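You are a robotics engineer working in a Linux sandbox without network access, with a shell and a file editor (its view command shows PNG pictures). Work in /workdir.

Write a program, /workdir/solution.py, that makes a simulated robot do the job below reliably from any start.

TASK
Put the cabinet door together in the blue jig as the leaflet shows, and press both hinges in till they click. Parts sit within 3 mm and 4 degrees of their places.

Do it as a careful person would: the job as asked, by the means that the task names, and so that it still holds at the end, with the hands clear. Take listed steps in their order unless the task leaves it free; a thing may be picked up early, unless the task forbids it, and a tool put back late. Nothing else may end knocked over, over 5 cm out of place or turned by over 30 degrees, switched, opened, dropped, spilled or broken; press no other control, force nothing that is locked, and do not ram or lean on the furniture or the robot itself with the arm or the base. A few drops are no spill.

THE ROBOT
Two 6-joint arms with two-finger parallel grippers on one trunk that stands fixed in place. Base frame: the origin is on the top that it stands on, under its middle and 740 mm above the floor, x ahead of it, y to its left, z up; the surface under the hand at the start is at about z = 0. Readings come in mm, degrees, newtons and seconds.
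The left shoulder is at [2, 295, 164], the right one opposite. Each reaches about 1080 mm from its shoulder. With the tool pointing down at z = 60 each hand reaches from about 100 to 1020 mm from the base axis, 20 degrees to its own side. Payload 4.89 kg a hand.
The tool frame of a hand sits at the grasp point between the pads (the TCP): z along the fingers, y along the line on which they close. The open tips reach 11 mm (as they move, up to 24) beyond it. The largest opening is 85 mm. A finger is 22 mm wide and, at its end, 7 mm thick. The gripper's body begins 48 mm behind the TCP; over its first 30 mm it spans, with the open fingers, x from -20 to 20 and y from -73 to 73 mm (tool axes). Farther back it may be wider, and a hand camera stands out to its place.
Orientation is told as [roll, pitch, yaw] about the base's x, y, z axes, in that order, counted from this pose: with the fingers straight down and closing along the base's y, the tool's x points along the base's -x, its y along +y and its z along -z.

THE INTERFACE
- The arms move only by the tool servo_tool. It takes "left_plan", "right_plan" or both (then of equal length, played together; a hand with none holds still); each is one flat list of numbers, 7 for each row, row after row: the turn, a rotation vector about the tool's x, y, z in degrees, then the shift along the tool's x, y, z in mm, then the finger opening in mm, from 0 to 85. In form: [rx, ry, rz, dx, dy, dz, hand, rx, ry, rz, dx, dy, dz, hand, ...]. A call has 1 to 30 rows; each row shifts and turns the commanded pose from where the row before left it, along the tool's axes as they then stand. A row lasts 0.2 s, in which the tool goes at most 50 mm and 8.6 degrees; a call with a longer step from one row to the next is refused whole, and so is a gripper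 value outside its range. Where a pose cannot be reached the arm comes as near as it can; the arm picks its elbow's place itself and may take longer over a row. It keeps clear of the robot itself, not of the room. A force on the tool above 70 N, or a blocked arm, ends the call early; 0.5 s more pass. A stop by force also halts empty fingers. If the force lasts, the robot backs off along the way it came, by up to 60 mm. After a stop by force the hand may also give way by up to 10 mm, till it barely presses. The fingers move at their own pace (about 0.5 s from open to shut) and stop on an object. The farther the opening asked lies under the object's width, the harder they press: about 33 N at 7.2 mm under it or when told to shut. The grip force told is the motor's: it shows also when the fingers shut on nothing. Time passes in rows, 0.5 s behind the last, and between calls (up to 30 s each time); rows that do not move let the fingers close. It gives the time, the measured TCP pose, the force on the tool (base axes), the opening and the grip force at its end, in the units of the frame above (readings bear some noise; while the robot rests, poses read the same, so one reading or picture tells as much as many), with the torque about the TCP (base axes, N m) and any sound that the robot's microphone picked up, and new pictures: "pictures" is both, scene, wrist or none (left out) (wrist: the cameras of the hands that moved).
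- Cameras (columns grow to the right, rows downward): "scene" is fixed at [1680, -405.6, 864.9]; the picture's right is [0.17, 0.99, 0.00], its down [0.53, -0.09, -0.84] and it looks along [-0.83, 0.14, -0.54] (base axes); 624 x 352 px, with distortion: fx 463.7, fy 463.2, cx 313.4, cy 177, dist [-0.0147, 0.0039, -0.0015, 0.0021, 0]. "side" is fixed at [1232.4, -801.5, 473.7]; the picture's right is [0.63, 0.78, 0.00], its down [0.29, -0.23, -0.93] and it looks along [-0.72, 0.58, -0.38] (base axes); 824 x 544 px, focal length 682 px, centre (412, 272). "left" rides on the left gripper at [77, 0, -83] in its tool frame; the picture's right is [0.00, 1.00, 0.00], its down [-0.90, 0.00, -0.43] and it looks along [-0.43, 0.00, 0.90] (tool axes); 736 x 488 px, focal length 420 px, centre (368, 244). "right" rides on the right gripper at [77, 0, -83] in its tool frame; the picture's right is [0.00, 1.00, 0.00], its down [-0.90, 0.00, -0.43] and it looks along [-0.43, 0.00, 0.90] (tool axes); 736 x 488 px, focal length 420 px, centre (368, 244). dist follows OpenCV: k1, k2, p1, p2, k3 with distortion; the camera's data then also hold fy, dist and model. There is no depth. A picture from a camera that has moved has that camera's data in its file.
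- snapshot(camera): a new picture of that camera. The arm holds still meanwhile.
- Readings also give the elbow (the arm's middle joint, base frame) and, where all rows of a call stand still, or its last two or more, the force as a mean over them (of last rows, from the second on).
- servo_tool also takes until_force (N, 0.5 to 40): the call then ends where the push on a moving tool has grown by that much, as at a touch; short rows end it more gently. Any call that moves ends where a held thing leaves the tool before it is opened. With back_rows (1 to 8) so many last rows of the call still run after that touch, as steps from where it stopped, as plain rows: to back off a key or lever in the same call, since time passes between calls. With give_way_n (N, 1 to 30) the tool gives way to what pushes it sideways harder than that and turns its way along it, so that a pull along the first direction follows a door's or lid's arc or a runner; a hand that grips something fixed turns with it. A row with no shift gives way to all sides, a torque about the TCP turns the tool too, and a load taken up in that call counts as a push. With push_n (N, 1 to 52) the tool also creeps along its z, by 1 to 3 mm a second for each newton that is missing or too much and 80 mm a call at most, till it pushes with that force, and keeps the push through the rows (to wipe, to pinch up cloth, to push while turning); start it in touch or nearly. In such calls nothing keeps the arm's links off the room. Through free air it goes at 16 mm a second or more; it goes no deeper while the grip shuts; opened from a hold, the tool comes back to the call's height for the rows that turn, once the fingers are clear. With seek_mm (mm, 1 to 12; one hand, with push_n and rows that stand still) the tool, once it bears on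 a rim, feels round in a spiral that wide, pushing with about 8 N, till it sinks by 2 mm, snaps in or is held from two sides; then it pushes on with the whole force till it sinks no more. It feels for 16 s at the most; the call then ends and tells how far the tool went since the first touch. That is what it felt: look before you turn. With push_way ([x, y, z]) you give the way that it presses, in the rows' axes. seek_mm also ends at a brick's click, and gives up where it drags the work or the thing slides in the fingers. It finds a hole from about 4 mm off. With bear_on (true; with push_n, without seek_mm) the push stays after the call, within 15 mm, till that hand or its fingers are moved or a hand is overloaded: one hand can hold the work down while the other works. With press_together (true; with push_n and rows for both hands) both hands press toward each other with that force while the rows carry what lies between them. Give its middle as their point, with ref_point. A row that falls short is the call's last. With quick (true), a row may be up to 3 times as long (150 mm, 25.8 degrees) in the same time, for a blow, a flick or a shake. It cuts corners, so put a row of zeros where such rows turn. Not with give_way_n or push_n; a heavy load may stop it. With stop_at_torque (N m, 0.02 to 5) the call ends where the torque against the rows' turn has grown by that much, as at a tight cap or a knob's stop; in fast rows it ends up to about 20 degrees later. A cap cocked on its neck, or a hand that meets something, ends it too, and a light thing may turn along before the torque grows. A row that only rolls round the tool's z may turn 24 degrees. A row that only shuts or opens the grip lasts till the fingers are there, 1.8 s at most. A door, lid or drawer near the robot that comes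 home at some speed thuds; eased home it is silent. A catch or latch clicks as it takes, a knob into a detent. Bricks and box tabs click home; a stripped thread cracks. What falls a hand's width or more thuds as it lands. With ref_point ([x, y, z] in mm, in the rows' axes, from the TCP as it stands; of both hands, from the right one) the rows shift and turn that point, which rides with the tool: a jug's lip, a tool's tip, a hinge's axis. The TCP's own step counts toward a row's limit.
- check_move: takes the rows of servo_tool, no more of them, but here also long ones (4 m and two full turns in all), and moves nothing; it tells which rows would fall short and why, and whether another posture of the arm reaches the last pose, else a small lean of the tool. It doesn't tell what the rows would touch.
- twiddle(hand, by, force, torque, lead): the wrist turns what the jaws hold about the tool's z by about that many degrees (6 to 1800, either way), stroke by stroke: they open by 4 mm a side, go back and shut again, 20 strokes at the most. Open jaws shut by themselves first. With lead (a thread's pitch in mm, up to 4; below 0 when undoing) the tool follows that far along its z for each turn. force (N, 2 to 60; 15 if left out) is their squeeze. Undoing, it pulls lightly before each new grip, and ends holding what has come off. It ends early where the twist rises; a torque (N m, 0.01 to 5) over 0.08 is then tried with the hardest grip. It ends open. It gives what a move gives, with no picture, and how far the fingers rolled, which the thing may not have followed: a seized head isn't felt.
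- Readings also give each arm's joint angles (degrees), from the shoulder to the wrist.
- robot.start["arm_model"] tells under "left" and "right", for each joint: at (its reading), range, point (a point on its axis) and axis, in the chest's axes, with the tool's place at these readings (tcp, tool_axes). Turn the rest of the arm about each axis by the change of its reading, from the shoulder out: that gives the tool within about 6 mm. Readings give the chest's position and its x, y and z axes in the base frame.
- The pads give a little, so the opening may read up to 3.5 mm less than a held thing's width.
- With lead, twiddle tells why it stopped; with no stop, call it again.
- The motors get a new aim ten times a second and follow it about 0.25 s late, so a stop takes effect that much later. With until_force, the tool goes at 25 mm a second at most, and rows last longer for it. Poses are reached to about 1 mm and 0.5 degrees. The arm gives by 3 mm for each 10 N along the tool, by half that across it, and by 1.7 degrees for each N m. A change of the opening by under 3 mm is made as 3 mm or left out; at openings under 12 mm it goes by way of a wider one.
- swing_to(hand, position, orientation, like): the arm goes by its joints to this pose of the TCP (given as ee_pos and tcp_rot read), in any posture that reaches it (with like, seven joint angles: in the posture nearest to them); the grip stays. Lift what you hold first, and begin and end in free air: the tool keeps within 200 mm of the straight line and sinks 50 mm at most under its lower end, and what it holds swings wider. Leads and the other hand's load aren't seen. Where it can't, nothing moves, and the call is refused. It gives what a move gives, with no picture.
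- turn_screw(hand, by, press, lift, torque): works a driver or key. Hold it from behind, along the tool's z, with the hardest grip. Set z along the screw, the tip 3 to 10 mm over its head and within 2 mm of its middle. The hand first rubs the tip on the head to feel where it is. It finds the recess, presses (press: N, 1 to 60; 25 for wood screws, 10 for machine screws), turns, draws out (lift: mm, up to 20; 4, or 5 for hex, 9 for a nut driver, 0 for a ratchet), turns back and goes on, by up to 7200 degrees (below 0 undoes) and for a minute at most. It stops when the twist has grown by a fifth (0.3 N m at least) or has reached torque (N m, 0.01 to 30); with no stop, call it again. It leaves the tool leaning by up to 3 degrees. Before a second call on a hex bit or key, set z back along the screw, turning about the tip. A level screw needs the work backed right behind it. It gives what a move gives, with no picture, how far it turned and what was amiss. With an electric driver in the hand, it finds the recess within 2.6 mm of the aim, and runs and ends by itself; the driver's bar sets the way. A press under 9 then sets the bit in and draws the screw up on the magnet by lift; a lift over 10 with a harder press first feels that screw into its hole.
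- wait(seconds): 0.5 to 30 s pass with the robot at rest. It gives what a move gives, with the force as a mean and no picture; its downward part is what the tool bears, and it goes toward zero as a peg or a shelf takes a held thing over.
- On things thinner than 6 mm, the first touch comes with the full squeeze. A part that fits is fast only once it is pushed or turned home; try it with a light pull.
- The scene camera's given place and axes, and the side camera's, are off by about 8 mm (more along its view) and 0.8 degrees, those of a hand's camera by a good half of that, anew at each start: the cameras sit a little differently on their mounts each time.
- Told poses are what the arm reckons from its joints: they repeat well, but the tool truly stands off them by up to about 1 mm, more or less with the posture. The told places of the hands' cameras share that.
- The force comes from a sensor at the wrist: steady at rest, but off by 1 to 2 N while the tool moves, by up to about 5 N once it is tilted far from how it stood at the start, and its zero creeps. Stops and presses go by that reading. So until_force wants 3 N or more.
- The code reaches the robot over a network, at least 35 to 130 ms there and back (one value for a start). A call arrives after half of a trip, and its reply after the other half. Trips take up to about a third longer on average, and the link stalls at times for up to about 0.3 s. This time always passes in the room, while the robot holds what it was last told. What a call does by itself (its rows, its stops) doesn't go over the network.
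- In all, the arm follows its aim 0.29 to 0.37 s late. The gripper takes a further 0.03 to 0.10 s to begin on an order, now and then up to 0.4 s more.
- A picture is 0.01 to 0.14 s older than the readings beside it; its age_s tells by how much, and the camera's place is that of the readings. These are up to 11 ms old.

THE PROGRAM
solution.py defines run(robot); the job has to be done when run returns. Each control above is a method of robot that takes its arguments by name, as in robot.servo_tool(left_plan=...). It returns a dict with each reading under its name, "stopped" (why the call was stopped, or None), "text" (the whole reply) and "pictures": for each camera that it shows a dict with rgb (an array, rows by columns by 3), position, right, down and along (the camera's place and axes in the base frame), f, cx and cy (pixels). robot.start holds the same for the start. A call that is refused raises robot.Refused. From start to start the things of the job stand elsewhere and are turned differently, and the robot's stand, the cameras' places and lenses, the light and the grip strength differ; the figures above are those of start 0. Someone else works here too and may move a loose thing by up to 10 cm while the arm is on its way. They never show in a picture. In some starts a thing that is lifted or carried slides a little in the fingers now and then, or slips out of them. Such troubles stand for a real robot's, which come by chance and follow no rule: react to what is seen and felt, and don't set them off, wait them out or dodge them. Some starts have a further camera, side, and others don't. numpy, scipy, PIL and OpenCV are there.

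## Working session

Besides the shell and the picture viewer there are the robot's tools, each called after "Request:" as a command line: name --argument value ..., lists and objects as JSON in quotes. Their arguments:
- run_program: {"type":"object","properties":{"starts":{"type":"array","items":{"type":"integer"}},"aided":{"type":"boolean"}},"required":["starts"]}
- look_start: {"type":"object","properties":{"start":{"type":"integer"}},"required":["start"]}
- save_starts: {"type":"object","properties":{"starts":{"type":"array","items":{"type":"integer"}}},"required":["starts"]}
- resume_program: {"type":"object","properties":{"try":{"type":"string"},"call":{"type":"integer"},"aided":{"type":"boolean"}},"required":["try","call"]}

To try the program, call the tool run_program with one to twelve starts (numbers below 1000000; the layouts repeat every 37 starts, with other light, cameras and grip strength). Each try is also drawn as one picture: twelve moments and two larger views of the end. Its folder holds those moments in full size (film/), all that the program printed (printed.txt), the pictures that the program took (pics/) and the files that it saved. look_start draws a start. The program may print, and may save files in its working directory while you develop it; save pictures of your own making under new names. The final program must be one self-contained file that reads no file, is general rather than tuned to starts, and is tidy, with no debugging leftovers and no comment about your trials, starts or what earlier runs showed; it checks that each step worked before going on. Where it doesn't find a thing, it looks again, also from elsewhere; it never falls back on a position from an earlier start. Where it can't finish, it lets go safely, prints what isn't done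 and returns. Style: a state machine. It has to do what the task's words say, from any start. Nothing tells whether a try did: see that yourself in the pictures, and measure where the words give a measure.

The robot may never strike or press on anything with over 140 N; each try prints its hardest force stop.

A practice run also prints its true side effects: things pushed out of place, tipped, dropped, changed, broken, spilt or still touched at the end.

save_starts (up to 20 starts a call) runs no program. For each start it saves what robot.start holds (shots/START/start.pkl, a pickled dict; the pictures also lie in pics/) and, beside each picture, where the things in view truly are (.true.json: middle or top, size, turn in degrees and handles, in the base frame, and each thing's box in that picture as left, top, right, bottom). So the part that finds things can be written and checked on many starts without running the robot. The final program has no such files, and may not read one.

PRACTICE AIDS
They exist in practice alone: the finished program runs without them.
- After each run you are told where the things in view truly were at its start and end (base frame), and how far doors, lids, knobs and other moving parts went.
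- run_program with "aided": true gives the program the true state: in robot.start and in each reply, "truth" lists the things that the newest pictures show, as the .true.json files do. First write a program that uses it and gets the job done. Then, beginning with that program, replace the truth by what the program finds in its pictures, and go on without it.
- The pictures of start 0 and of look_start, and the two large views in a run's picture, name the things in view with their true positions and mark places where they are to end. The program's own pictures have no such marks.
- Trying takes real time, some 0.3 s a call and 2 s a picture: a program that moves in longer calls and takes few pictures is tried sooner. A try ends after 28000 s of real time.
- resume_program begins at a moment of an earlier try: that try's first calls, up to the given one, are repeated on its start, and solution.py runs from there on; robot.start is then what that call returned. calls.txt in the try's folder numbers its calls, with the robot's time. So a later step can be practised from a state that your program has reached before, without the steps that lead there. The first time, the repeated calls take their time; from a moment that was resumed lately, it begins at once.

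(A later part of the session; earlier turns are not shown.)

```bash
cd /workdir && cat src/p4b_search.py; cat dev/t26.py dev/dry.py dev/data.py
```

```text
# ---------------------------------------------------------------- finding the parts

class Clues:
    """What one picture says about where a part may be: pixels that nothing known explains, and edges."""

    CELL = 4

    def __init__(self, view, kit, known, near=None):
        self.view = view
        self.range = view.pose[2, 3] - 30 if near is None else max(view.local(near)[2], 80)
        columns, rows = view.size // self.CELL
        grid = np.stack(np.meshgrid(np.arange(columns), np.arange(rows)), -1).reshape(-1, 2)
        rays, eye = view.rays((grid + 0.5) * self.CELL - 0.5), view.pose[:3, 3]
        depth, which = solids_of([kit] + known).hit(eye, rays)
        ground = np.where(which < 0, 3, np.append(KIT_COLOURS, 4)[np.minimum(which, len(KIT_COLOURS))])
        robot = view.robot_hit(rays)
        table = moved(inv(kit.pose), eye + rays * (-eye[2] / np.minimum(rays[:, 2:], -1e-6)))
        beyond = (abs(table[:, 0]) > 640) | (table[:, 1] < -330) | (table[:, 1] > np.where(table[:, 0] < 10, 175, 230))
        ground[(ground == 3) & beyond] = 4
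        ground[robot < depth] = 4

        def spread_out(values):
            return cv2.resize(values.reshape(rows, columns), tuple(view.size), interpolation=cv2.INTER_NEAREST)

        red, blue, light = view.tints()
        green = (red < -0.05) & (blue < -0.12) & (light > 3.8)
        if green.sum() < 500:
            red, blue, light = red + 0.17, blue + 0.29, light - 4.8
        else:
            red, blue, light = (c - np.median(c[green]) for c in (red, blue, light))
        unlike = [(np.hypot(red, blue) - 0.13) / 0.05, (0.3 - blue + red) / 0.15,
                  np.maximum((light + 0.1) / 0.15, np.minimum(red - blue - 0.15, light + 0.8) / 0.08),
                  (np.maximum(blue + 0.12, 0) * 0.85 + (0.39 - red) * 0.55 - 0.12) / 0.06, np.zeros_like(red)]
        self.strange = np.ones_like(red)
        for colour, measure in enumerate(unlike):
            near = cv2.dilate(spread_out((ground == colour).astype(np.uint8)), np.ones((5, 5))) > 0
            self.strange[near] = np.clip(measure[near], -1, self.strange[near])
        self.depth = spread_out(np.minimum(depth, robot).astype(np.float32))

        gx, gy = (cv2.Sobel(np.log(view.image + 12), cv2.CV_32F, *d) / 8 for d in ((1, 0), (0, 1)))
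        grain = np.stack([(gy * gy - gx * gx).sum(2), -2 * (gx * gy).sum(2)], -1)
        power = np.linalg.norm(grain, axis=2, keepdims=True)
        self.grains = {0: grain / (power + 0.004)}

    def grain(self, level):
        """The edges' doubled directions, blurred over 2 ** level pixels."""
        if level not in self.grains:
            self.grains[level] = cv2.GaussianBlur(self.grains[0], (0, 0), 2 ** level) * np.hypot(1, 0.7 * 2 ** level)
        return self.grains[level]

    def _sample(self, image, p):
        uv = p[..., :2] / np.maximum(p[..., 2:], 1) * self.view.lens[0] + self.view.lens[1:]
        depth, inside = lookup(self.depth, uv)
        return lookup(image, uv)[0], inside & (p[..., 2] < depth + 8) & (p[..., 2] > 25)

    def at(self, points):
        value, shown = self._sample(self.strange, self.view.local(points))
        return value * shown

    def merit(self, shape, poses, blur, count):
        """For each pose: how well the shape covers strange pixels, and its edges lie on edges."""
        merits = np.zeros(len(poses))
        middles = moved(poses, shape.middle[None])[:, 0]
        uv, distance = self.view.pixels(middles), self.view.local(middles)[:, 2]
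        border = np.ptp(shape.corners, axis=0).max() / 2 * self.view.lens[0] / np.maximum(distance[:, None], 1)
        near = ((uv > -border) & (uv < self.view.size + border)).all(1) & (distance > 0)
        if not near.any():
            return merits
        M = (inv(self.view.pose) @ poses[near]).astype(np.float32)
        turned = M[:, :3, :3].swapaxes(1, 2)
        p = moved(M, shape.skin[:count].astype(np.float32))
        facing = -(shape.normals[:count].astype(np.float32) @ turned * p).sum(2) / np.linalg.norm(p, axis=2)
        value, shown = self._sample(self.strange, p)
        nearness = np.minimum(self.range / np.maximum(p[..., 2], 1), 1.5) ** 2
        cover = (np.maximum(facing, 0) * nearness * value * shown).mean(1)

        some = shape.outline[:count]
        p, t = moved(M, shape.edges[some].astype(np.float32)), shape.tangents[some].astype(np.float32) @ turned
        front = np.minimum(*((shape.sides[some, k].astype(np.float32) @ turned * p).sum(2) for k in (0, 1))) < 0
        dx, dy = (t[..., k] - p[..., k] / np.maximum(p[..., 2], 1) * t[..., 2] for k in (0, 1))
        length = np.hypot(dx, dy) + 1e-6
        level = int(np.clip(np.round(np.log2(blur * self.view.lens[0] / np.median(distance[near]))), 0, 4))
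        grain, shown = self._sample(self.grain(level), p)
        match = np.clip((grain[..., 0] * (dx * dx - dy * dy) + grain[..., 1] * 2 * dx * dy) / length ** 2, -0.2, 0.9)
        merits[near] = 2.5 * cover + 2.5 * ((match - 0.15) * length * front * shown).mean(1)
        return merits


RESTS = {'plain stile': [(Z, 2), (-Z, 2), (Y, 1), (-Y, 1)],
         'bored stile': [(Z, 2), (-Z, 2), (Y, 1), (-Y, 1)],
         'panel': [(Z, 2), (Y, 2), (X, 1)],
         'rail': [(Y, 6), (X, 1), (-X, 1), (Z, 1), (Y + Z, 1), (Z - Y, 1)],
         'hinge': [(Z, 12), (-Z, 2), (Y, 1), (-Y, 1), (X, 1)]}      # a part's upward axis, and how usual it is
TWINS = {'plain stile': [turn(X, 180)], 'bored stile': [turn(X, 180), turn(Y, 180), turn(Z, 180)],
         'panel': [], 'rail': [turn(Z, 180)], 'hinge': []}           # turns that leave the outline nearly alike
FREE = np.array([8.0] * 3 + [8.0] * 3)


def guesses(kind, rests, clue, count):
    """Resting poses that put the part on strange pixels, along the edges there; and the points at those pixels."""
    shape, view = SHAPES[kind], clue.view
    rows, columns = np.nonzero(cv2.erode(clue.strange, np.ones((4, 4))) > 0.5)
    if not len(rows):
        return np.zeros((0, 4, 4)), np.zeros((0, 3))
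    pixels = np.c_[columns, rows][RNG.integers(0, len(rows), count)]
    grain = lookup(clue.grain(3), pixels)[0]
    angle = np.arctan2(grain[:, 1], grain[:, 0]) / 2
    drop, aside = (view.rays(uv) for uv in (pixels, pixels + np.c_[np.cos(angle), np.sin(angle)]))
    drop, aside = (rays / np.minimum(rays[:, 2:], -1e-3) for rays in (drop, aside))
    yaw = np.degrees(np.arctan2(*(aside - drop).T[1::-1])) + 90 * RNG.integers(0, 4, count)
    wild = RNG.random((count, 1)) ** 2 * (0.25 if 'stile' in kind else 1)
    ups, shares = map(np.array, zip(*rests))
    ups = ups[RNG.choice(len(ups), count, p=shares / shares.sum())]
    lean = from_step(RNG.normal(size=(count, 6)) * wild * [0, 0, 0, 22, 22, 25])
    poses = turn(Z, yaw) @ lean @ inv(axes(ups, np.where(ups[:, :1] == 0, X, Y)))
    floor = RNG.choice([0, 12, 12, 12], count) + RNG.exponential(12, count) * (RNG.random(count) < 0.4)
    poses[:, 2, 3] = floor - moved(poses, shape.corners[::3])[..., 2].min(1)
    spots = moved(poses, shape.skin[RNG.integers(0, len(shape.skin), (count, 3))])
    spots = spots[np.arange(count), spots[..., 2].argmax(1)]
    points = view.pose[:3, 3] + drop * (spots[:, 2:] - view.pose[2, 3])
    return shift(points - spots) @ poses, points


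def distinct(poses, count):
    """The first poses that differ from each other."""
    chosen = []
    for T in poses:
        if len(chosen) < count and all(gap(T, U)[0] > 3 or gap(T, U)[1] > 4 for U in chosen):
            chosen.append(T)
    return chosen


def best_fit(kind, poses, clues, hiding, spreads, keep, resting=True):
    """Brings rough poses to fit the pictures; gives the best as a thing."""
    shape, views = SHAPES[kind], [clue.view for clue in clues]
    lever = np.minimum(np.degrees(2.5 / np.sqrt(np.ptp(shape.corners, axis=0) ** 2 @ (1 - np.eye(3)))), 2)

    solids = solids_of(hiding, TABLE.at(hiding[0].pose))
    probes = np.vstack([shape.corners[RNG.permutation(len(shape.corners))[:30]], shape.skin[:20]])

    def merit(poses, spread, count=90):
        total = sum(clue.merit(shape, poses, 0.8 * spread[0], count) for clue in clues)
        if resting and len(poses) < 3000:
            points = moved(poses, probes)
            height = solids.near(points[:, 0], 320).distance(points).min(1)
            total -= 0.1 * np.maximum(-height - 1 - spread[0] / 2, 0) + 0.03 * np.maximum(height - 5 - spread[0], 0)
        return total

    def polished(T):
        thing = Thing(kind, T, FREE)
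        align(views, [thing], [5, 4, 4, 3, 3, 2, 2], hiding=hiding)
        thing.merit = max(merit(thing.pose[None], [1.0], 600)[0], 0) ** 0.5 * thing.support
        return thing

    steps = [s * np.r_[1, 1, 1, lever] for s in spreads]
    things = [polished(T) for T in distinct(climb(poses, merit, steps, keep), 4)]
    best = max(things, key=lambda thing: thing.merit)
    for twin in [np.eye(4)] + TWINS[kind]:
        shaken = best.pose @ twin @ from_step(RNG.normal(size=(12, 6)) * 2 * steps[-1])
        things += [polished(T) for T in [best.pose @ twin] + distinct(climb(shaken, merit, steps[-2:], [12, 6]), 2)]
    top = max(thing.merit for thing in things)
    return max((thing for thing in things if thing.merit >= 0.95 * top), key=lambda thing: thing.evidence)


def search(kind, views, kit, known, near=None):
    """Looks for a part of this kind among what the known things leave unexplained; None if it isn't there.

    Unless the first fit is a clear one, each way in which the part can rest is tried by itself.
    """
    clues, found = [Clues(view, kit, known, near) for view in views], []
    for rests in [RESTS[kind]] + [[rest] for rest in RESTS[kind]]:
        poses, points = map(np.concatenate, zip(*(guesses(kind, rests, clue, 32000 // len(clues)) for clue in clues)))
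        votes, local = np.array([clue.at(points) for clue in clues]), moved(inv(kit.pose), points)
        good = (abs(local[:, 0]) < 620) & (abs(local[:, 1] + 30) < 250)
        if near is not None:
            good &= np.linalg.norm(points[:, :2] - near[:2], axis=1) < 280
        liking = votes.sum(0) + 2 * np.minimum(votes, 0).sum(0) + RNG.normal(size=len(points)) * 1.5
        poses = poses[good][np.argsort(-liking[good])[:8000]]
        if kind == 'panel':
            poses = np.concatenate([poses, [kit.pose @ PANEL_CLIPS]])
        if len(poses):
            thing = best_fit(kind, poses, clues, [kit] + known, [7, 4, 2, 1], [120, 50, 20, 10])
            found += [thing] * bool(is_credible(thing, clues, [kit] + known))
            if found and found[-1].support > 0.78:
                break
    return max(found, key=lambda thing: thing.merit, default=None)


def refit(part, views, kit, known):
    """The part as these pictures show it near its known pose; None if it isn't there."""
    clues = [Clues(view, kit, known, part.middle) for view in views]
    poses = part.pose @ from_step(RNG.normal(size=(40, 6)) * np.linspace(0, 4, 40)[:, None])
    thing = best_fit(part.kind, poses, clues, [kit] + known, [2, 1], [16, 8])
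    return thing if is_credible(thing, clues, [kit] + known, 3) else None


def is_credible(thing, clues, hiding, trust=0):
    """Whether the thing's edges were found, and its faces lie on pixels that nothing else explains.

    trust counts as so many such pixels, for a thing that is expected there.
    """
    points, normals = moved(thing.pose, thing.shape.skin), thing.shape.normals @ thing.pose[:3, :3].T
    solids, votes = solids_of([thing] + hiding), []
    for clue in clues:
        facing = (normals * unit(clue.view.pose[:3, 3] - points)).sum(1)
        votes.append(clue.at(points) * clue.view.shows(points, solids) * facing ** 2)
    thing.cover = (np.maximum(votes, 0).sum() + trust) / max(np.abs(votes).sum() + trust, 2)
    return thing.seen > 60 and thing.support > 0.62 and thing.cover > (0.5 if thing.kind == 'hinge' else 0.72)


def likeliest(part, poses, views, hiding):
    """Of the part's fits that begin at these poses, the pose that the pictures bear out best."""
    rivals = [Thing(part.kind, T, part.slack) for T in poses]
    for rival in rivals:
        align(views, [rival], [5, 4, 3, 3, 2, 2], hiding=hiding)
    return max(rivals, key=lambda rival: rival.evidence - 1.5 * gap(rival.pose, part.pose)[0]).pose


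def slid_poses(part, tool, views, kit, known):
    """The likeliest poses of a held part that may have slid and turned between the fingers."""
    clues = [Clues(view, kit, known, part.middle) for view in views]
    pads, closing = tool @ shift(0, 0, 8), abs(tool[:3, 1] @ part.pose[:3, :3]) > 0.7
    steps = RNG.normal(size=(4000, 6)) * [10, 0, 10, 0, 14, 0]
    lever = np.degrees(2.5 / np.linalg.norm(np.ptp(part.shape.corners, axis=0)))
    poses = climb(pads @ from_step(steps) @ inv(pads) @ part.pose,
                  lambda poses, spread: sum(clue.merit(part.shape, poses, 0.8 * spread.max(), 120) for clue in clues),
                  [s * np.r_[~closing, closing * min(lever, 1)] for s in (3, 1.5, 0.7)], [60, 30, 16])
    return distinct(poses, 4)
from data import *
S.CALLS=[0]
for run,call,nxt in (('031_start61',424,427),('028_start16',363,366)):
    j=job_at(run,call,'release');c=j.cell;p=j.part;K=inv(c.kit.pose);a=j.worker
    a.held=None
    P=[json.load(open(f)) for f in sorted(glob.glob(f"/workdir/runs/{run}/pics/*_right.json"),key=lambda f:abs(int(os.path.basename(f).split("_")[0])-nxt))[:1]]
    cam=P[0];T=pose(np.array([cam[k] for k in('right','down','along')]).T,cam['position'])@inv(CAMERA)
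    print(run,'stopped at',to_step(inv(a.aim)@T))
    for b in (0,14,24,38,50,60):
        q=a.linkage.joints(a.aim@shift(0,0,-b))
        g0=c.space(a,30,[p],NO_LOAD).gaps(q)[0,:31];g1=c.space(a,30,load=NO_LOAD).gaps(q)[0,:31]
        print(b,q.round(1),g0.min().round(1),g0.argmin(),g1.min().round(1),g1.argmin(), moved(K,a.linkage.balls(q)[0,g1.argmin()+4,:3][None]).round())
"""dry run of the whole job on the kinematic fake: dry.py start..."""
from data import *
import fake
def layout(s):
    fs=sorted(glob.glob(f'/workdir/runs/*_start{s}/s*_choose.pkl'),key=lambda f:(-int(f.split('/')[3][:3]),f))
    fs=[f for f in fs if not any(i is not None for i in pickle.load(open(f,'rb'))['fitted'])]
    if fs:
        d=pickle.load(open(fs[0],'rb'));return [Thing('kit',d['kit'])]+[Thing(*p) for p in d['parts']]
    V,kit,_,_=calibrated(s)
    return [kit]+[Thing(*p) for p in pickle.load(open('/workdir/dev/parts.pkl','rb'))[s]]
def dry(s,things,verbose=False):
    j=job_from(s%37 if s%37<27 else 0,things);c=j.cell;j.in_doubt=False
    S.CALLS=[0];S.dump=lambda *a:0;log=[]
    def note(*a):
        if a[0]=='plan': log.append(f'{j.part.kind}:{a[1][0]}:{a[2]}:{a[3]:.1f}')
        if a[0] in('again',): log.append(str(a))
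        if verbose: print(*a)
    S.note=note
    st=c.robot.servo_tool
    def servo(**kw):
        r=st(**kw)
        for h in HANDS:
            if h+'_plan' in kw and kw[h+'_plan'][-1]==0: r[h+'_opening']=(j.grip.width-.5) if c.arms[h].held is None else c.arms[h].width
        return r
    c.robot.servo_tool=servo
    j.is_there=lambda *a:True
    j.fit_door=lambda *a:None
    j.review_door=lambda *a:None
    def locate():
        assert len(c.look_at(j.worker,j.part,2))==2 or log.append('FEWVIEWS') or 1
        return j.plan
    j.locate=locate
    def measure(count,focus=None,ahead=()):
        with j.worker.supposed(j.worker.tool,*ahead):
            if not c.look_at(j.watcher,j.part,count,focus,0.1): log.append('NOVIEW')
    j.measure=measure
    def release():
        j.part.support=1;j.part.pose=j.home;j.worker.grasp=inv(j.worker.tool)@j.home
        return Job.release(j)
    j.release=release
    def press():
        c.clicks=5;return Job.press(j)
    j.press=press
    def survey():
        if log: raise KeyError
        return j.choose
    j.survey=survey
    t=time.time()
    try: j.run()
    except KeyError: log.append('GAVE UP')
    print(s,'%.0fs cpu, %.0fs robot'%(time.time()-t,c.readings['time_s']),' '.join(log),flush=True)
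if __name__=='__main__':
    for s in map(int,sys.argv[1:]): dry(s,layout(s))
import re,sys,glob,json,pickle,time,os;sys.path.insert(0,'/workdir');sys.path.insert(0,'/workdir/dev')
import numpy as np,cv2
np.set_printoptions(precision=2,suppress=True,linewidth=170)
import lib as S
from lib import *
from lay import things
from mont import mont
STARTS=[0,1,2,4,5,8,13,16,19,23,25,26]
def pic(f):
    j=json.load(open(f[:-4]+'.json'));j['rgb']=cv2.imread(f)[...,::-1];return j
def survey(s):
    d=sorted(glob.glob(f'/workdir/runs/00[78]_start{s}'))[0]
    kit,rec=pickle.load(open(d+'/survey.pkl','rb'))
    fs=[f for f in sorted(glob.glob(d+'/pics/*.png')) if '/000_' not in f]
    fingers=Solids.around(gripper_clouds(85)).at(inv(CAMERA))
    return kit,[View(pic(f),c,np.eye(4),fingers,b) for f,(c,t,b) in zip(fs,rec)]
def truth(s):
    os.chdir('/workdir');T=things(s)
    b=[t for t in T if t['name']=='door panel'][0]
    K=shift(b['centre'][0],b['centre'][1],0)@turn(Z,135)@shift(-295,-40,0)
    return K,T
def draw(view,things,scale=1,col=None,solids=None):
    im=cv2.resize(view.image[...,::-1].clip(0,255).astype(np.uint8),None,fx=scale,fy=scale,interpolation=cv2.INTER_CUBIC)
    solids=solids or solids_of(things)
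    for i,t in enumerate(things):
        P=moved(t.pose,t.shape.edges);P=P[view.shows(P,solids)]
        c=(255,255,0) if t.kind=='kit' else [(0,0,255),(255,0,255),(0,255,255),(0,140,255)][i%4]
        for u in view.pixels(P): cv2.circle(im,tuple(((u+.5)*scale-.5).round().astype(int)),0 if scale<2 else 1,c,-1)
    return im
def calibrated(s):
    K0,V=survey(s);K,P,mounts,vp=pickle.load(open('/workdir/dev/cal.pkl','rb'))[s]
    for v,(p,w) in zip(V,vp):
        v.pose,v.wobble=p,w;v.fingers=Solids.around(gripper_clouds(85)).at(inv(CAMERA@mounts[v.camera]))
    return V,Thing('kit',K),[Thing('bored stile',P[0]),Thing('panel',P[1])],mounts
def load_shot(f,which=0):
    """views, things, part of a dumped shot"""
    d=os.path.dirname(f);V,T,P=pickle.load(open(f,'rb'));js={g:json.load(open(g[:-4]+'.json')) for g in sorted(glob.glob(d+'/pics/*.png'))}
    out=[];own=[int(os.path.basename(g).split('_')[0]) for c,told,*_ in V for m in [[g for g,j in js.items() if g.endswith(c+'.png') and np.linalg.norm(np.array(j['position'])-told[:3,3])<.12]] if len(m)==1 for g in m];guess=np.median(own)+.6 if own else 1e9
    for c,told,p,w,fi,b in V:
        m=[g for g,j in js.items() if g.endswith(c+'.png') and np.linalg.norm(np.array(j['position'])-told[:3,3])<.12]
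        m=sorted(m,key=lambda g:abs(int(os.path.basename(g).split('_')[0])-guess))
        v=View(pic(m[0]),c,np.eye(4),fi and Solids(fi),b);v.pose,v.wobble=p,w;v.files=m;out.append(v)
    return out,[Thing(*t) for t in T],P and Thing(*P)
import builtins
def note(*a):
    print(*[('%.2f' % x if isinstance(x, (float, np.floating)) else x) for x in a], flush=True)
S.note=note;S.shot=lambda *a:0;S.tell=lambda *a:0
from fake import Fake
def job_from(s,things):
    """a job on the kinematic fake with these things known"""
    j=Job(Fake(s,S));c=j.cell;c.kit.pose=things[0].pose;c.parts=list(things[1:]);c.park(j.watcher)
    for pl in j.places:
        for p in c.parts:
            if p.kind==pl.kind and np.linalg.norm((inv(c.kit.pose)@p.pose)[:3,3]-pl.pose[:3,3])<6: pl.part=p
    return j
def job_at(run,call,state='*'):
    import re
    d=pickle.load(open(sorted(glob.glob(f'/workdir/runs/{run}/s{call:03d}_{state}.pkl'),key=os.path.getmtime)[-1],'rb'))
    n=int(re.search(r'start(\d+)',run)[1])%37
    job=Job(Fake(n if n<27 else 0,S));c=job.cell;allp=job.places+job.stands
    c.kit.pose,c.mounts,c.parts=d['kit'],d['mounts'],[Thing(*p) for p in d['parts']]
    at=lambda L,i:None if i is None else L[i]
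    for p,i in zip(job.places,d['fitted']): p.part=at(c.parts,i)
    for h,(aim,asked,held,grasp,width) in d['arms'].items():
        a=c.arms[h];c.robot.T[h]=aim;a.aim,a.asked=aim,(width if held is not None else asked);a.play(aim[None])
        a.held,a.grasp,a.width=at(c.parts,held),grasp,width
    job.part,job.target,job.place,job.alike=at(c.parts,d.get('part')),at(allp,d.get('target')),at(allp,d.get('place')),d.get('alike')
    job.worker,job.origin=c.arms[d['worker']],d.get('origin')
    mk=lambda g:g and GRIPS['hinge'][0].but(**dict(g,onward=mk(g.get('onward'))))
    job.grip=mk(d.get('grip'))
    if d.get('then'): job.then=getattr(job,d['then'])
    for p,k in zip(job.places,d.get('clicked',[])): p.clicked=k
    job.in_doubt=False
    return job
```

```bash
cd /workdir/dev && OMP_NUM_THREADS=1 python t26.py; cat ed.py; grep -n "plan\|STATE press\|release" ../runs/031_start61/log.txt | tail -20; ls ../runs | tail -30
```

```text
031_start61 stopped at [-153.08  163.1    76.7     0.42 -137.25   18.18]
0 [[ 30.   56.5  63.5  -0.4 102.8   7.6]] 19.6 13 16.0 11 [[ 14.  27. 351.]]
14 [[ 30.2  58.6  60.3  -1.5 102.5   7.4]] 27.2 12 13.6 11 [[ 14.  17. 339.]]
24 [[ 30.4  60.2  57.8  -2.3 102.4   7.3]] 18.8 12 13.0 11 [[ 14.  10. 330.]]
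38 [[ 30.7  62.5  54.2  -3.6 102.1   7.2]] 12.5 12 6.3 7 [[172.  46. 359.]]
50 [[ 30.9  64.6  50.8  -4.9 102.    7.1]] 11.8 11 -6.8 8 [[104.  57. 345.]]
60 [[ 31.1  66.4  47.9  -6.  101.8   7. ]] 1.4 11 -19.0 8 [[104.  51. 333.]]
028_start16 stopped at [-127.93  206.37   95.25   36.03 -113.61  -49.69]
0 [[ 26.8  54.   56.1   6.2 107.5   4.4]] 47.9 14 31.1 13 [[ 21. -30. 354.]]
14 [[ 27.2  56.3  52.    4.5 107.1   4.4]] 51.4 13 20.4 12 [[ 31.  -8. 357.]]
24 [[ 27.4  58.1  48.9   3.2 106.9   4.3]] 44.2 13 18.3 12 [[ 31. -16. 349.]]
38 [[ 27.7  60.7  44.3   1.2 106.6   4.2]] 33.7 5 10.4 11 [[ 41.   8. 347.]]
50 [[ 28.   63.1  39.9  -0.8 106.3   4.2]] 20.7 5 -2.1 11 [[ 40.  -2. 334.]]
60 [[ 28.2  65.3  35.8  -2.7 106.1   4.1]] 8.5 5 -12.7 9 [[ 79.  74. 340.]]
def sub(f,a,b):
    f='/workdir/'+f
    s=open(f).read(); assert s.count(a)==1,(f,a,s.count(a)); open(f,'w').write(s.replace(a,b))
J='src/p7_job.py'
def between(f,a,b,new):
    s=open('/workdir/'+f).read(); assert s.count(a)==1 and s.count(b)>=1,(a,b,s.count(a),s.count(b))
    i=s.index(a); j=s.index(b,i); open('/workdir/'+f,'w').write(s[:i]+new+s[j:])
134:released [-0.35 -0.17  0.54  0.04 -0.05 -0.22] 0.88
139:STATE plan 469.40 211
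140:plan right line_up 4.57 29.60 [-0.   0.  24.4] [ 0.  0. -1.] [-1.  0. -0.] [ -0.33  39.92 133.     0.    -0.    -0.01] [0. 0. 0.]
193:STATE release 594.00 276
194:released [ 0.3   0.21 -0.17  0.19 -0.28  0.09] 0.81
199:STATE plan 628.40 290
200:plan right line_up 4.92 43.00 [-0.    0.   12.29] [ 0.  0. -1.] [-1.  0. -0.] [ -0.    40.01 215.5    0.     0.    -0.03] [0. 0. 0.]
225:STATE release 692.80 322
226:released [ 0.19  0.28  0.29 -0.07 -0.02  0.06] 0.93
231:STATE plan 721.30 335
232:plan right line_up 2.65 39.80 [20.69  0.   29.06] [ 0.26  0.   -0.97] [0.97 0.   0.26] [ 85.18  30.55 221.84  69.24 -69.23  69.36] [0. 0. 0.]
255:STATE plan 856.70 384
256:plan right line_up 1.78 39.80 [14.81  0.   26.62] [ 0.5   0.   -0.87] [0.87 0.   0.5 ] [ 85.1   30.64 221.85  69.34 -69.25  69.33] [0. 0. 0.]
281:STATE release 940.40 424
283:released [-0.95 -2.01 -1.44  0.14  0.36  0.09] 0.64
285:STATE press 952.90 430
288:STATE press 974.50 436
291:STATE press 995.30 443
294:STATE press 1015.90 450
297:STATE press 1034.70 456
029_start3
029_start4
029_start5
029_start6
029_start7
029_start8
030_start0
030_start1
030_start11
030_start13
030_start16
030_start2
030_start3
030_start4
030_start5
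030_start6
030_start7
030_start8
031_start51
031_start52
031_start54
031_start55
031_start56
031_start57
031_start58
031_start59
031_start61
031_start76
031_start77
031_start82
```

```bash
cd /workdir && cat src/p1_geom.py src/p2_shapes.py
```

```text
"""Assembles the cabinet door in the blue jig and presses both hinges in.

Lengths are in mm, angles in degrees, forces in N; a pose is a 4x4 matrix.
The kit's frame lies under the middle of the green board: x along the jig,
y toward the jig's back, z up.  One hand works while the other one watches.
"""
import collections
import contextlib
import copy
import itertools

import cv2
import numpy as np
from scipy.spatial import ConvexHull, cKDTree
from scipy.spatial.distance import cdist
from scipy.spatial.transform import Rotation

RNG = np.random.default_rng(1)
X, Y, Z = np.eye(3)


# ---------------------------------------------------------------- geometry

def unit(v):
    v = np.asarray(v, float)
    return v / np.maximum(np.linalg.norm(v, axis=-1, keepdims=True), 1e-12)


def pose(R=np.eye(3), p=(0, 0, 0)):
    """A pose, or a stack of them, from rotations and places."""
    R, p = np.asarray(R, float), np.asarray(p, float)
    T = np.zeros(np.broadcast_shapes(R.shape[:-2], p.shape[:-1]) + (4, 4))
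    T[..., :3, :3], T[..., :3, 3], T[..., 3, 3] = R, p, 1
    return T


def shift(*p):
    return pose(p=p[0] if len(p) == 1 else p)


def turn(axis, angle):
    vector = np.multiply.outer(np.asarray(angle, float), unit(axis))
    return pose(Rotation.from_rotvec(vector, degrees=True).as_matrix())


def axes(z, x, p=(0, 0, 0)):
    """The pose with this z axis whose x axis comes nearest to x."""
    z = unit(z)
    y = unit(np.cross(z, x))
    return pose(np.stack([np.cross(y, z), y, z], -1), p)


def inv(T):
    return np.linalg.inv(T)


def moved(T, points):
    return points @ np.swapaxes(T[..., :3, :3], -1, -2) + T[..., None, :3, 3]


def from_step(step):
    """The pose of a step: a shift and a rotation vector."""
    step = np.asarray(step, float)
    return pose(Rotation.from_rotvec(step[..., 3:], degrees=True).as_matrix(), step[..., :3])


def to_step(T):
    return np.concatenate([T[..., :3, 3], Rotation.from_matrix(T[..., :3, :3]).as_rotvec(degrees=True)], -1)


def gap(A, B):
    """The distance and the angle between two poses."""
    step = to_step(inv(A) @ B)
    return np.linalg.norm(step[..., :3], axis=-1), np.linalg.norm(step[..., 3:], axis=-1)


def between(A, B, shares):
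    return A @ from_step(np.multiply.outer(shares, to_step(inv(A) @ B)))


def box(x, y, z):
    return np.array(list(itertools.product(x, y, z)), float)


def prism(axis, span, outline):
    return np.array([np.insert(np.array(p, float), axis, s) for s in span for p in outline])


def ring(x, y, radius, count=24):
    a = (np.arange(count) + 0.5) * 2 * np.pi / count
    return np.c_[x + radius * np.cos(a), y + radius * np.sin(a)]


def spaced(a, b, step):
    """Points along the line from a to b."""
    n = max(1, int(round(np.linalg.norm(np.subtract(b, a)) / step)))
    return a + np.outer((np.arange(n) + 0.5) / n, np.subtract(b, a))


def thinned(points, spacing):
    """Those of the points that keep this far from the ones kept before them."""
    kept = []
    while len(points):
        kept.append(points[0])
        points = points[np.linalg.norm(points - points[0], axis=1) > spacing]
    return np.array(kept)


class Solids:
    """A union of convex solids, each given by the planes of its faces."""

    def __init__(self, faces):
        self.faces = list(faces)
        self.planes = np.vstack(self.faces)
        self.first = np.cumsum([0] + [len(f) for f in self.faces[:-1]])

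    @classmethod
    def around(cls, clouds):
        return cls(np.unique(ConvexHull(c).equations.round(5), axis=0) for c in clouds)

    def at(self, T):
        back = inv(T)
        return Solids(f @ back for f in self.faces)

    def __add__(self, other):
        return Solids(self.faces + other.faces)

    def near(self, points, reach):
        """Only the solids that come within reach of the points."""
        close = [f for f in self.faces if (points @ f[:, :3].T + f[:, 3]).max(1).min() < reach]
        return Solids(close or self.faces[:1])

    def distance(self, points):
        """How far the points lie outside (at least), or inside if negative."""
        flat = points.reshape(-1, 3).astype(np.float32).T
        least = np.full(flat.shape[1], np.inf, np.float32)
        for f in self.faces:
            f = f.astype(np.float32)
            np.minimum(least, (f[:, :3] @ flat + f[:, 3:]).max(0), out=least)
        return least.reshape(points.shape[:-1])

    def hit(self, origin, rays, grown=0.0):
        """Per ray: the share of its length at which it enters a solid, and which solid."""
        rays = rays.astype(np.float32).T
        nearest = np.full(rays.shape[1], np.inf, np.float32)
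        which = np.full(rays.shape[1], -1)
        for i, f in enumerate(self.faces):
            slope = f[:, :3].astype(np.float32) @ rays
            slope[slope == 0] = 1e-9
            t = (grown - f[:, :3] @ origin - f[:, 3]).astype(np.float32)[:, None] / slope
            enter = np.where(slope < 0, t, 0).max(0)
            met = (enter < np.where(slope > 0, t, np.inf).min(0)) & (enter < nearest)
            nearest[met], which[met] = enter[met], i
        return nearest, which


class Shape:
    """A thing's solids, with points on its edges and on its faces, and feelers for what it would touch.

    marks are outlines that show on a face: (corner points, the face's normal).
    """

    def __init__(self, clouds, step, marks=()):
        self.solids = Solids.around(clouds)
        self.corners = np.vstack(clouds)
        rows = []
        for cloud in clouds:
            hull = ConvexHull(cloud)
            normals = hull.equations[:, :3]
            for i, k in itertools.product(range(len(normals)), range(3)):
                j = hull.neighbors[i, k]
                if j > i and normals[i] @ normals[j] < 0.95:
                    a, b = cloud[np.delete(hull.simplices[i], k)]
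                    rows += [(p, unit(b - a), normals[i], normals[j]) for p in spaced(a, b, step)]
        rows = np.array(rows)
        a = np.arange(24)[:, None] * np.pi / 12 + 0.1
        across = np.cross(rows[:, 1], rows[:, 2])
        around = rows[:, None, 0] + 0.1 * (rows[:, None, 2] * np.cos(a) + across[:, None] * np.sin(a))
        filled = (self.solids.distance(around) < 0).mean(1)
        rows = list(rows[(abs(filled - 0.5) > 0.02) & (filled < 0.9)])
        for outline, normal in marks:
            for a, b in zip(outline, np.roll(outline, 1, 0)):
                rows += [(p, unit(b - a), normal, normal) for p in spaced(a, b, step)]
        rows = np.array(rows, float)
        self.edges, self.tangents, self.sides = rows[:, 0], rows[:, 1], rows[:, 2:]
        self.skin, self.normals = self._cover(clouds)
        self.feelers = np.vstack([thinned(self.corners[ConvexHull(self.corners).vertices], 5),
                                  thinned(np.vstack([self.edges, self.skin]), 14)])
        self.middle = (self.corners.min(0) + self.corners.max(0)) / 2
        self.outline = RNG.permutation(len(rows))
        self.step, self.weights = step, np.ones(len(rows))

    def _cover(self, clouds, count=600):
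        hulls = [ConvexHull(c) for c in clouds]
        triangles = np.vstack([h.points[h.simplices] for h in hulls])
        normals = np.vstack([h.equations[:, :3] for h in hulls])
        area = np.linalg.norm(np.cross(*(triangles[:, 1:] - triangles[:, :1]).swapaxes(0, 1)), axis=1)
        pick = RNG.choice(len(area), count, p=area / area.sum())
        points = np.einsum('nk,nkj->nj', RNG.dirichlet([1, 1, 1], count), triangles[pick])
        outer = self.solids.distance(points + 0.3 * normals[pick]) > 0
        return points[outer], normals[pick][outer]


# ---------------------------------------------------------------- the kit

SIDES = (-1, 1)
DOOR_Y = 40.0            # the door's middle plane in the jig
BOARD_Z = 12.0
SLOT_Z = 24.0            # the floor of the jig's slot
BORE_X, BORE_Z = 85.0, 6.0
LIP = np.array([(3.3, 19), (9.5, 19), (9.5, 28.6), (3.2, 27.9)])       # the section of a groove's wall
PANEL_CLIPS = shift(295, DOOR_Y, 73.5)


def kit_solids():
    """The board, the jig, and the dark holders on the board: hinge holder, rail rack, panel clips."""
    y = DOOR_Y
    board = [box((-410, 410), (-160, 160), (0, 12))]
    jig = [np.vstack([box((-175, 175), (8, 133), (12, 22.5)), box((-173.5, 173.5), (9.5, 131.5), (SLOT_Z,))])]
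    holders = [box((195, 365), (-140, -84.5), (12, 26)), box((195, 365), (-52.5, -44.5), (12, 28))]
    for s in SIDES:
        jig += [prism(0, (-168.5, 168.5), [(y + s * 9.9, SLOT_Z), (y + s * 22, SLOT_Z), (y + s * 22, 52.3),
                                           (y + s * 12.9, 52.3), (y + s * 9.9, 46)]),
                prism(1, (y - 22, y + 9.9), [(s * 150.5, SLOT_Z), (s * 168.5, SLOT_Z), (s * 168.5, 124.2),
                                             (s * 154.5, 124.2), (s * 150.5, 116)]),
                prism(0, (s * 141, s * 168.5), [(y + 9.9, SLOT_Z), (110, SLOT_Z), (64, 226.4),
                                                (y + 13.9, 226.4), (y + 9.9, 218)])]
        holders += [box((-365, -195), (-90 + s * 4.5, -90 + s * 25), (12, 26.3))]
        holders += [box((x - 9, x + 9), (y + s * 3.5, y + s * 17.5), (12, 34)) for x in (225, 365)]
    return board, jig, holders


def stile_shape(groove, bored):
    """x runs along it, y through it; the groove lies toward z times groove."""
    clouds = [box((-150, 150), (-9.5, 9.5), (-28.5 * groove, 19 * groove))]
    clouds += [prism(0, (-150, 150), LIP * (s, groove)) for s in SIDES]
    marks = []
    for s in SIDES if bored else ():
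        holes = [ring(s * BORE_X, BORE_Z, 17.5)] + [ring(s * BORE_X + d, BORE_Z - 9.5, 4, 8) for d in (-22.5, 22.5)]
        marks += [(prism(1, (-9.5,), hole), -Y) for hole in holes]
    shape = Shape(clouds, 4, marks)
    # The bores and the groove's rim tell which way round it lies.
    rim = (abs(shape.edges[:, 1]) < 3.5) & (shape.edges[:, 2] * groove > 27)
    shape.weights[rim | (shape.sides[:, 0] == shape.sides[:, 1]).all(1)] = 3
    return shape


def rail_shape():
    """z runs along it, y through it; the groove lies toward -x."""
    clouds = [box((-19, 28.5), (-9.5, 9.5), (-53, 53))]
    for s in SIDES:
        clouds += [prism(2, (-53, 53), LIP[:, ::-1] * (-1, s)),
                   prism(0, (-18.4, 28.3), [(-3, s * 53), (3, s * 53), (2.3, s * 61.9), (-2.3, s * 61.9)])]
    shape = Shape(clouds, 2.5)
    # The tenons' ends tell on which side the groove lies.
    shape.weights[(abs(shape.edges[:, 2]) > 53.5) & (abs(shape.edges[:, 0]) > 18.2)] = 5
    return shape


def hinge_shape():
    """The origin is the cup's middle under the flange; x runs along the arm, z out of the door."""
    clouds = [np.vstack([prism(2, (-11.6,), ring(0, 0, 16.5, 20)), prism(2, (0,), ring(0, 0, 17, 20))]),
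              prism(2, (0, 1.2), ring(0, 0, 18.3, 24)),
              box((-17.8, -1.4), (-31, 31), (0, 1.2)),
              box((-0.4, 13), (-4.8, 4.8), (1.2, 11.3)),
              np.vstack([box((12.8, 63.8), (-6.5, 6.5), (3.2,)), box((12.8, 64.1), (-8, 8), (14.7,)),
                         box((13.9, 62.5), (-6.1, 6.1), (17,))])]
    clouds += [prism(2, (-11, 0), ring(-9.5, s * 22.5, 3.7, 8)) for s in SIDES]
    patch = prism(2, (1.2,), [(-11, -10.5), (-11, 10.5), (14, 10.5), (14, -10.5)])
    return Shape(clouds, 2, [(patch, Z)])


KIT = Shape(sum(kit_solids(), []), 7)
KIT_COLOURS = np.repeat(np.arange(3), [len(group) for group in kit_solids()])
SHAPES = {'plain stile': stile_shape(1, False), 'bored stile': stile_shape(-1, True), 'rail': rail_shape(),
          'panel': Shape([box((-101.5, 101.5), (-2.8, 2.8), (-61.5, 61.5))], 4), 'hinge': hinge_shape()}
TABLE = Solids([np.array([[0, 0, 1.0, 0], [0, -1, 0, -215]])])
LEAFLET_SPACE = Solids.around([prism(0, (-590, 0), [(155, 0), (335, 268), (640, 268), (640, 0)])])
```

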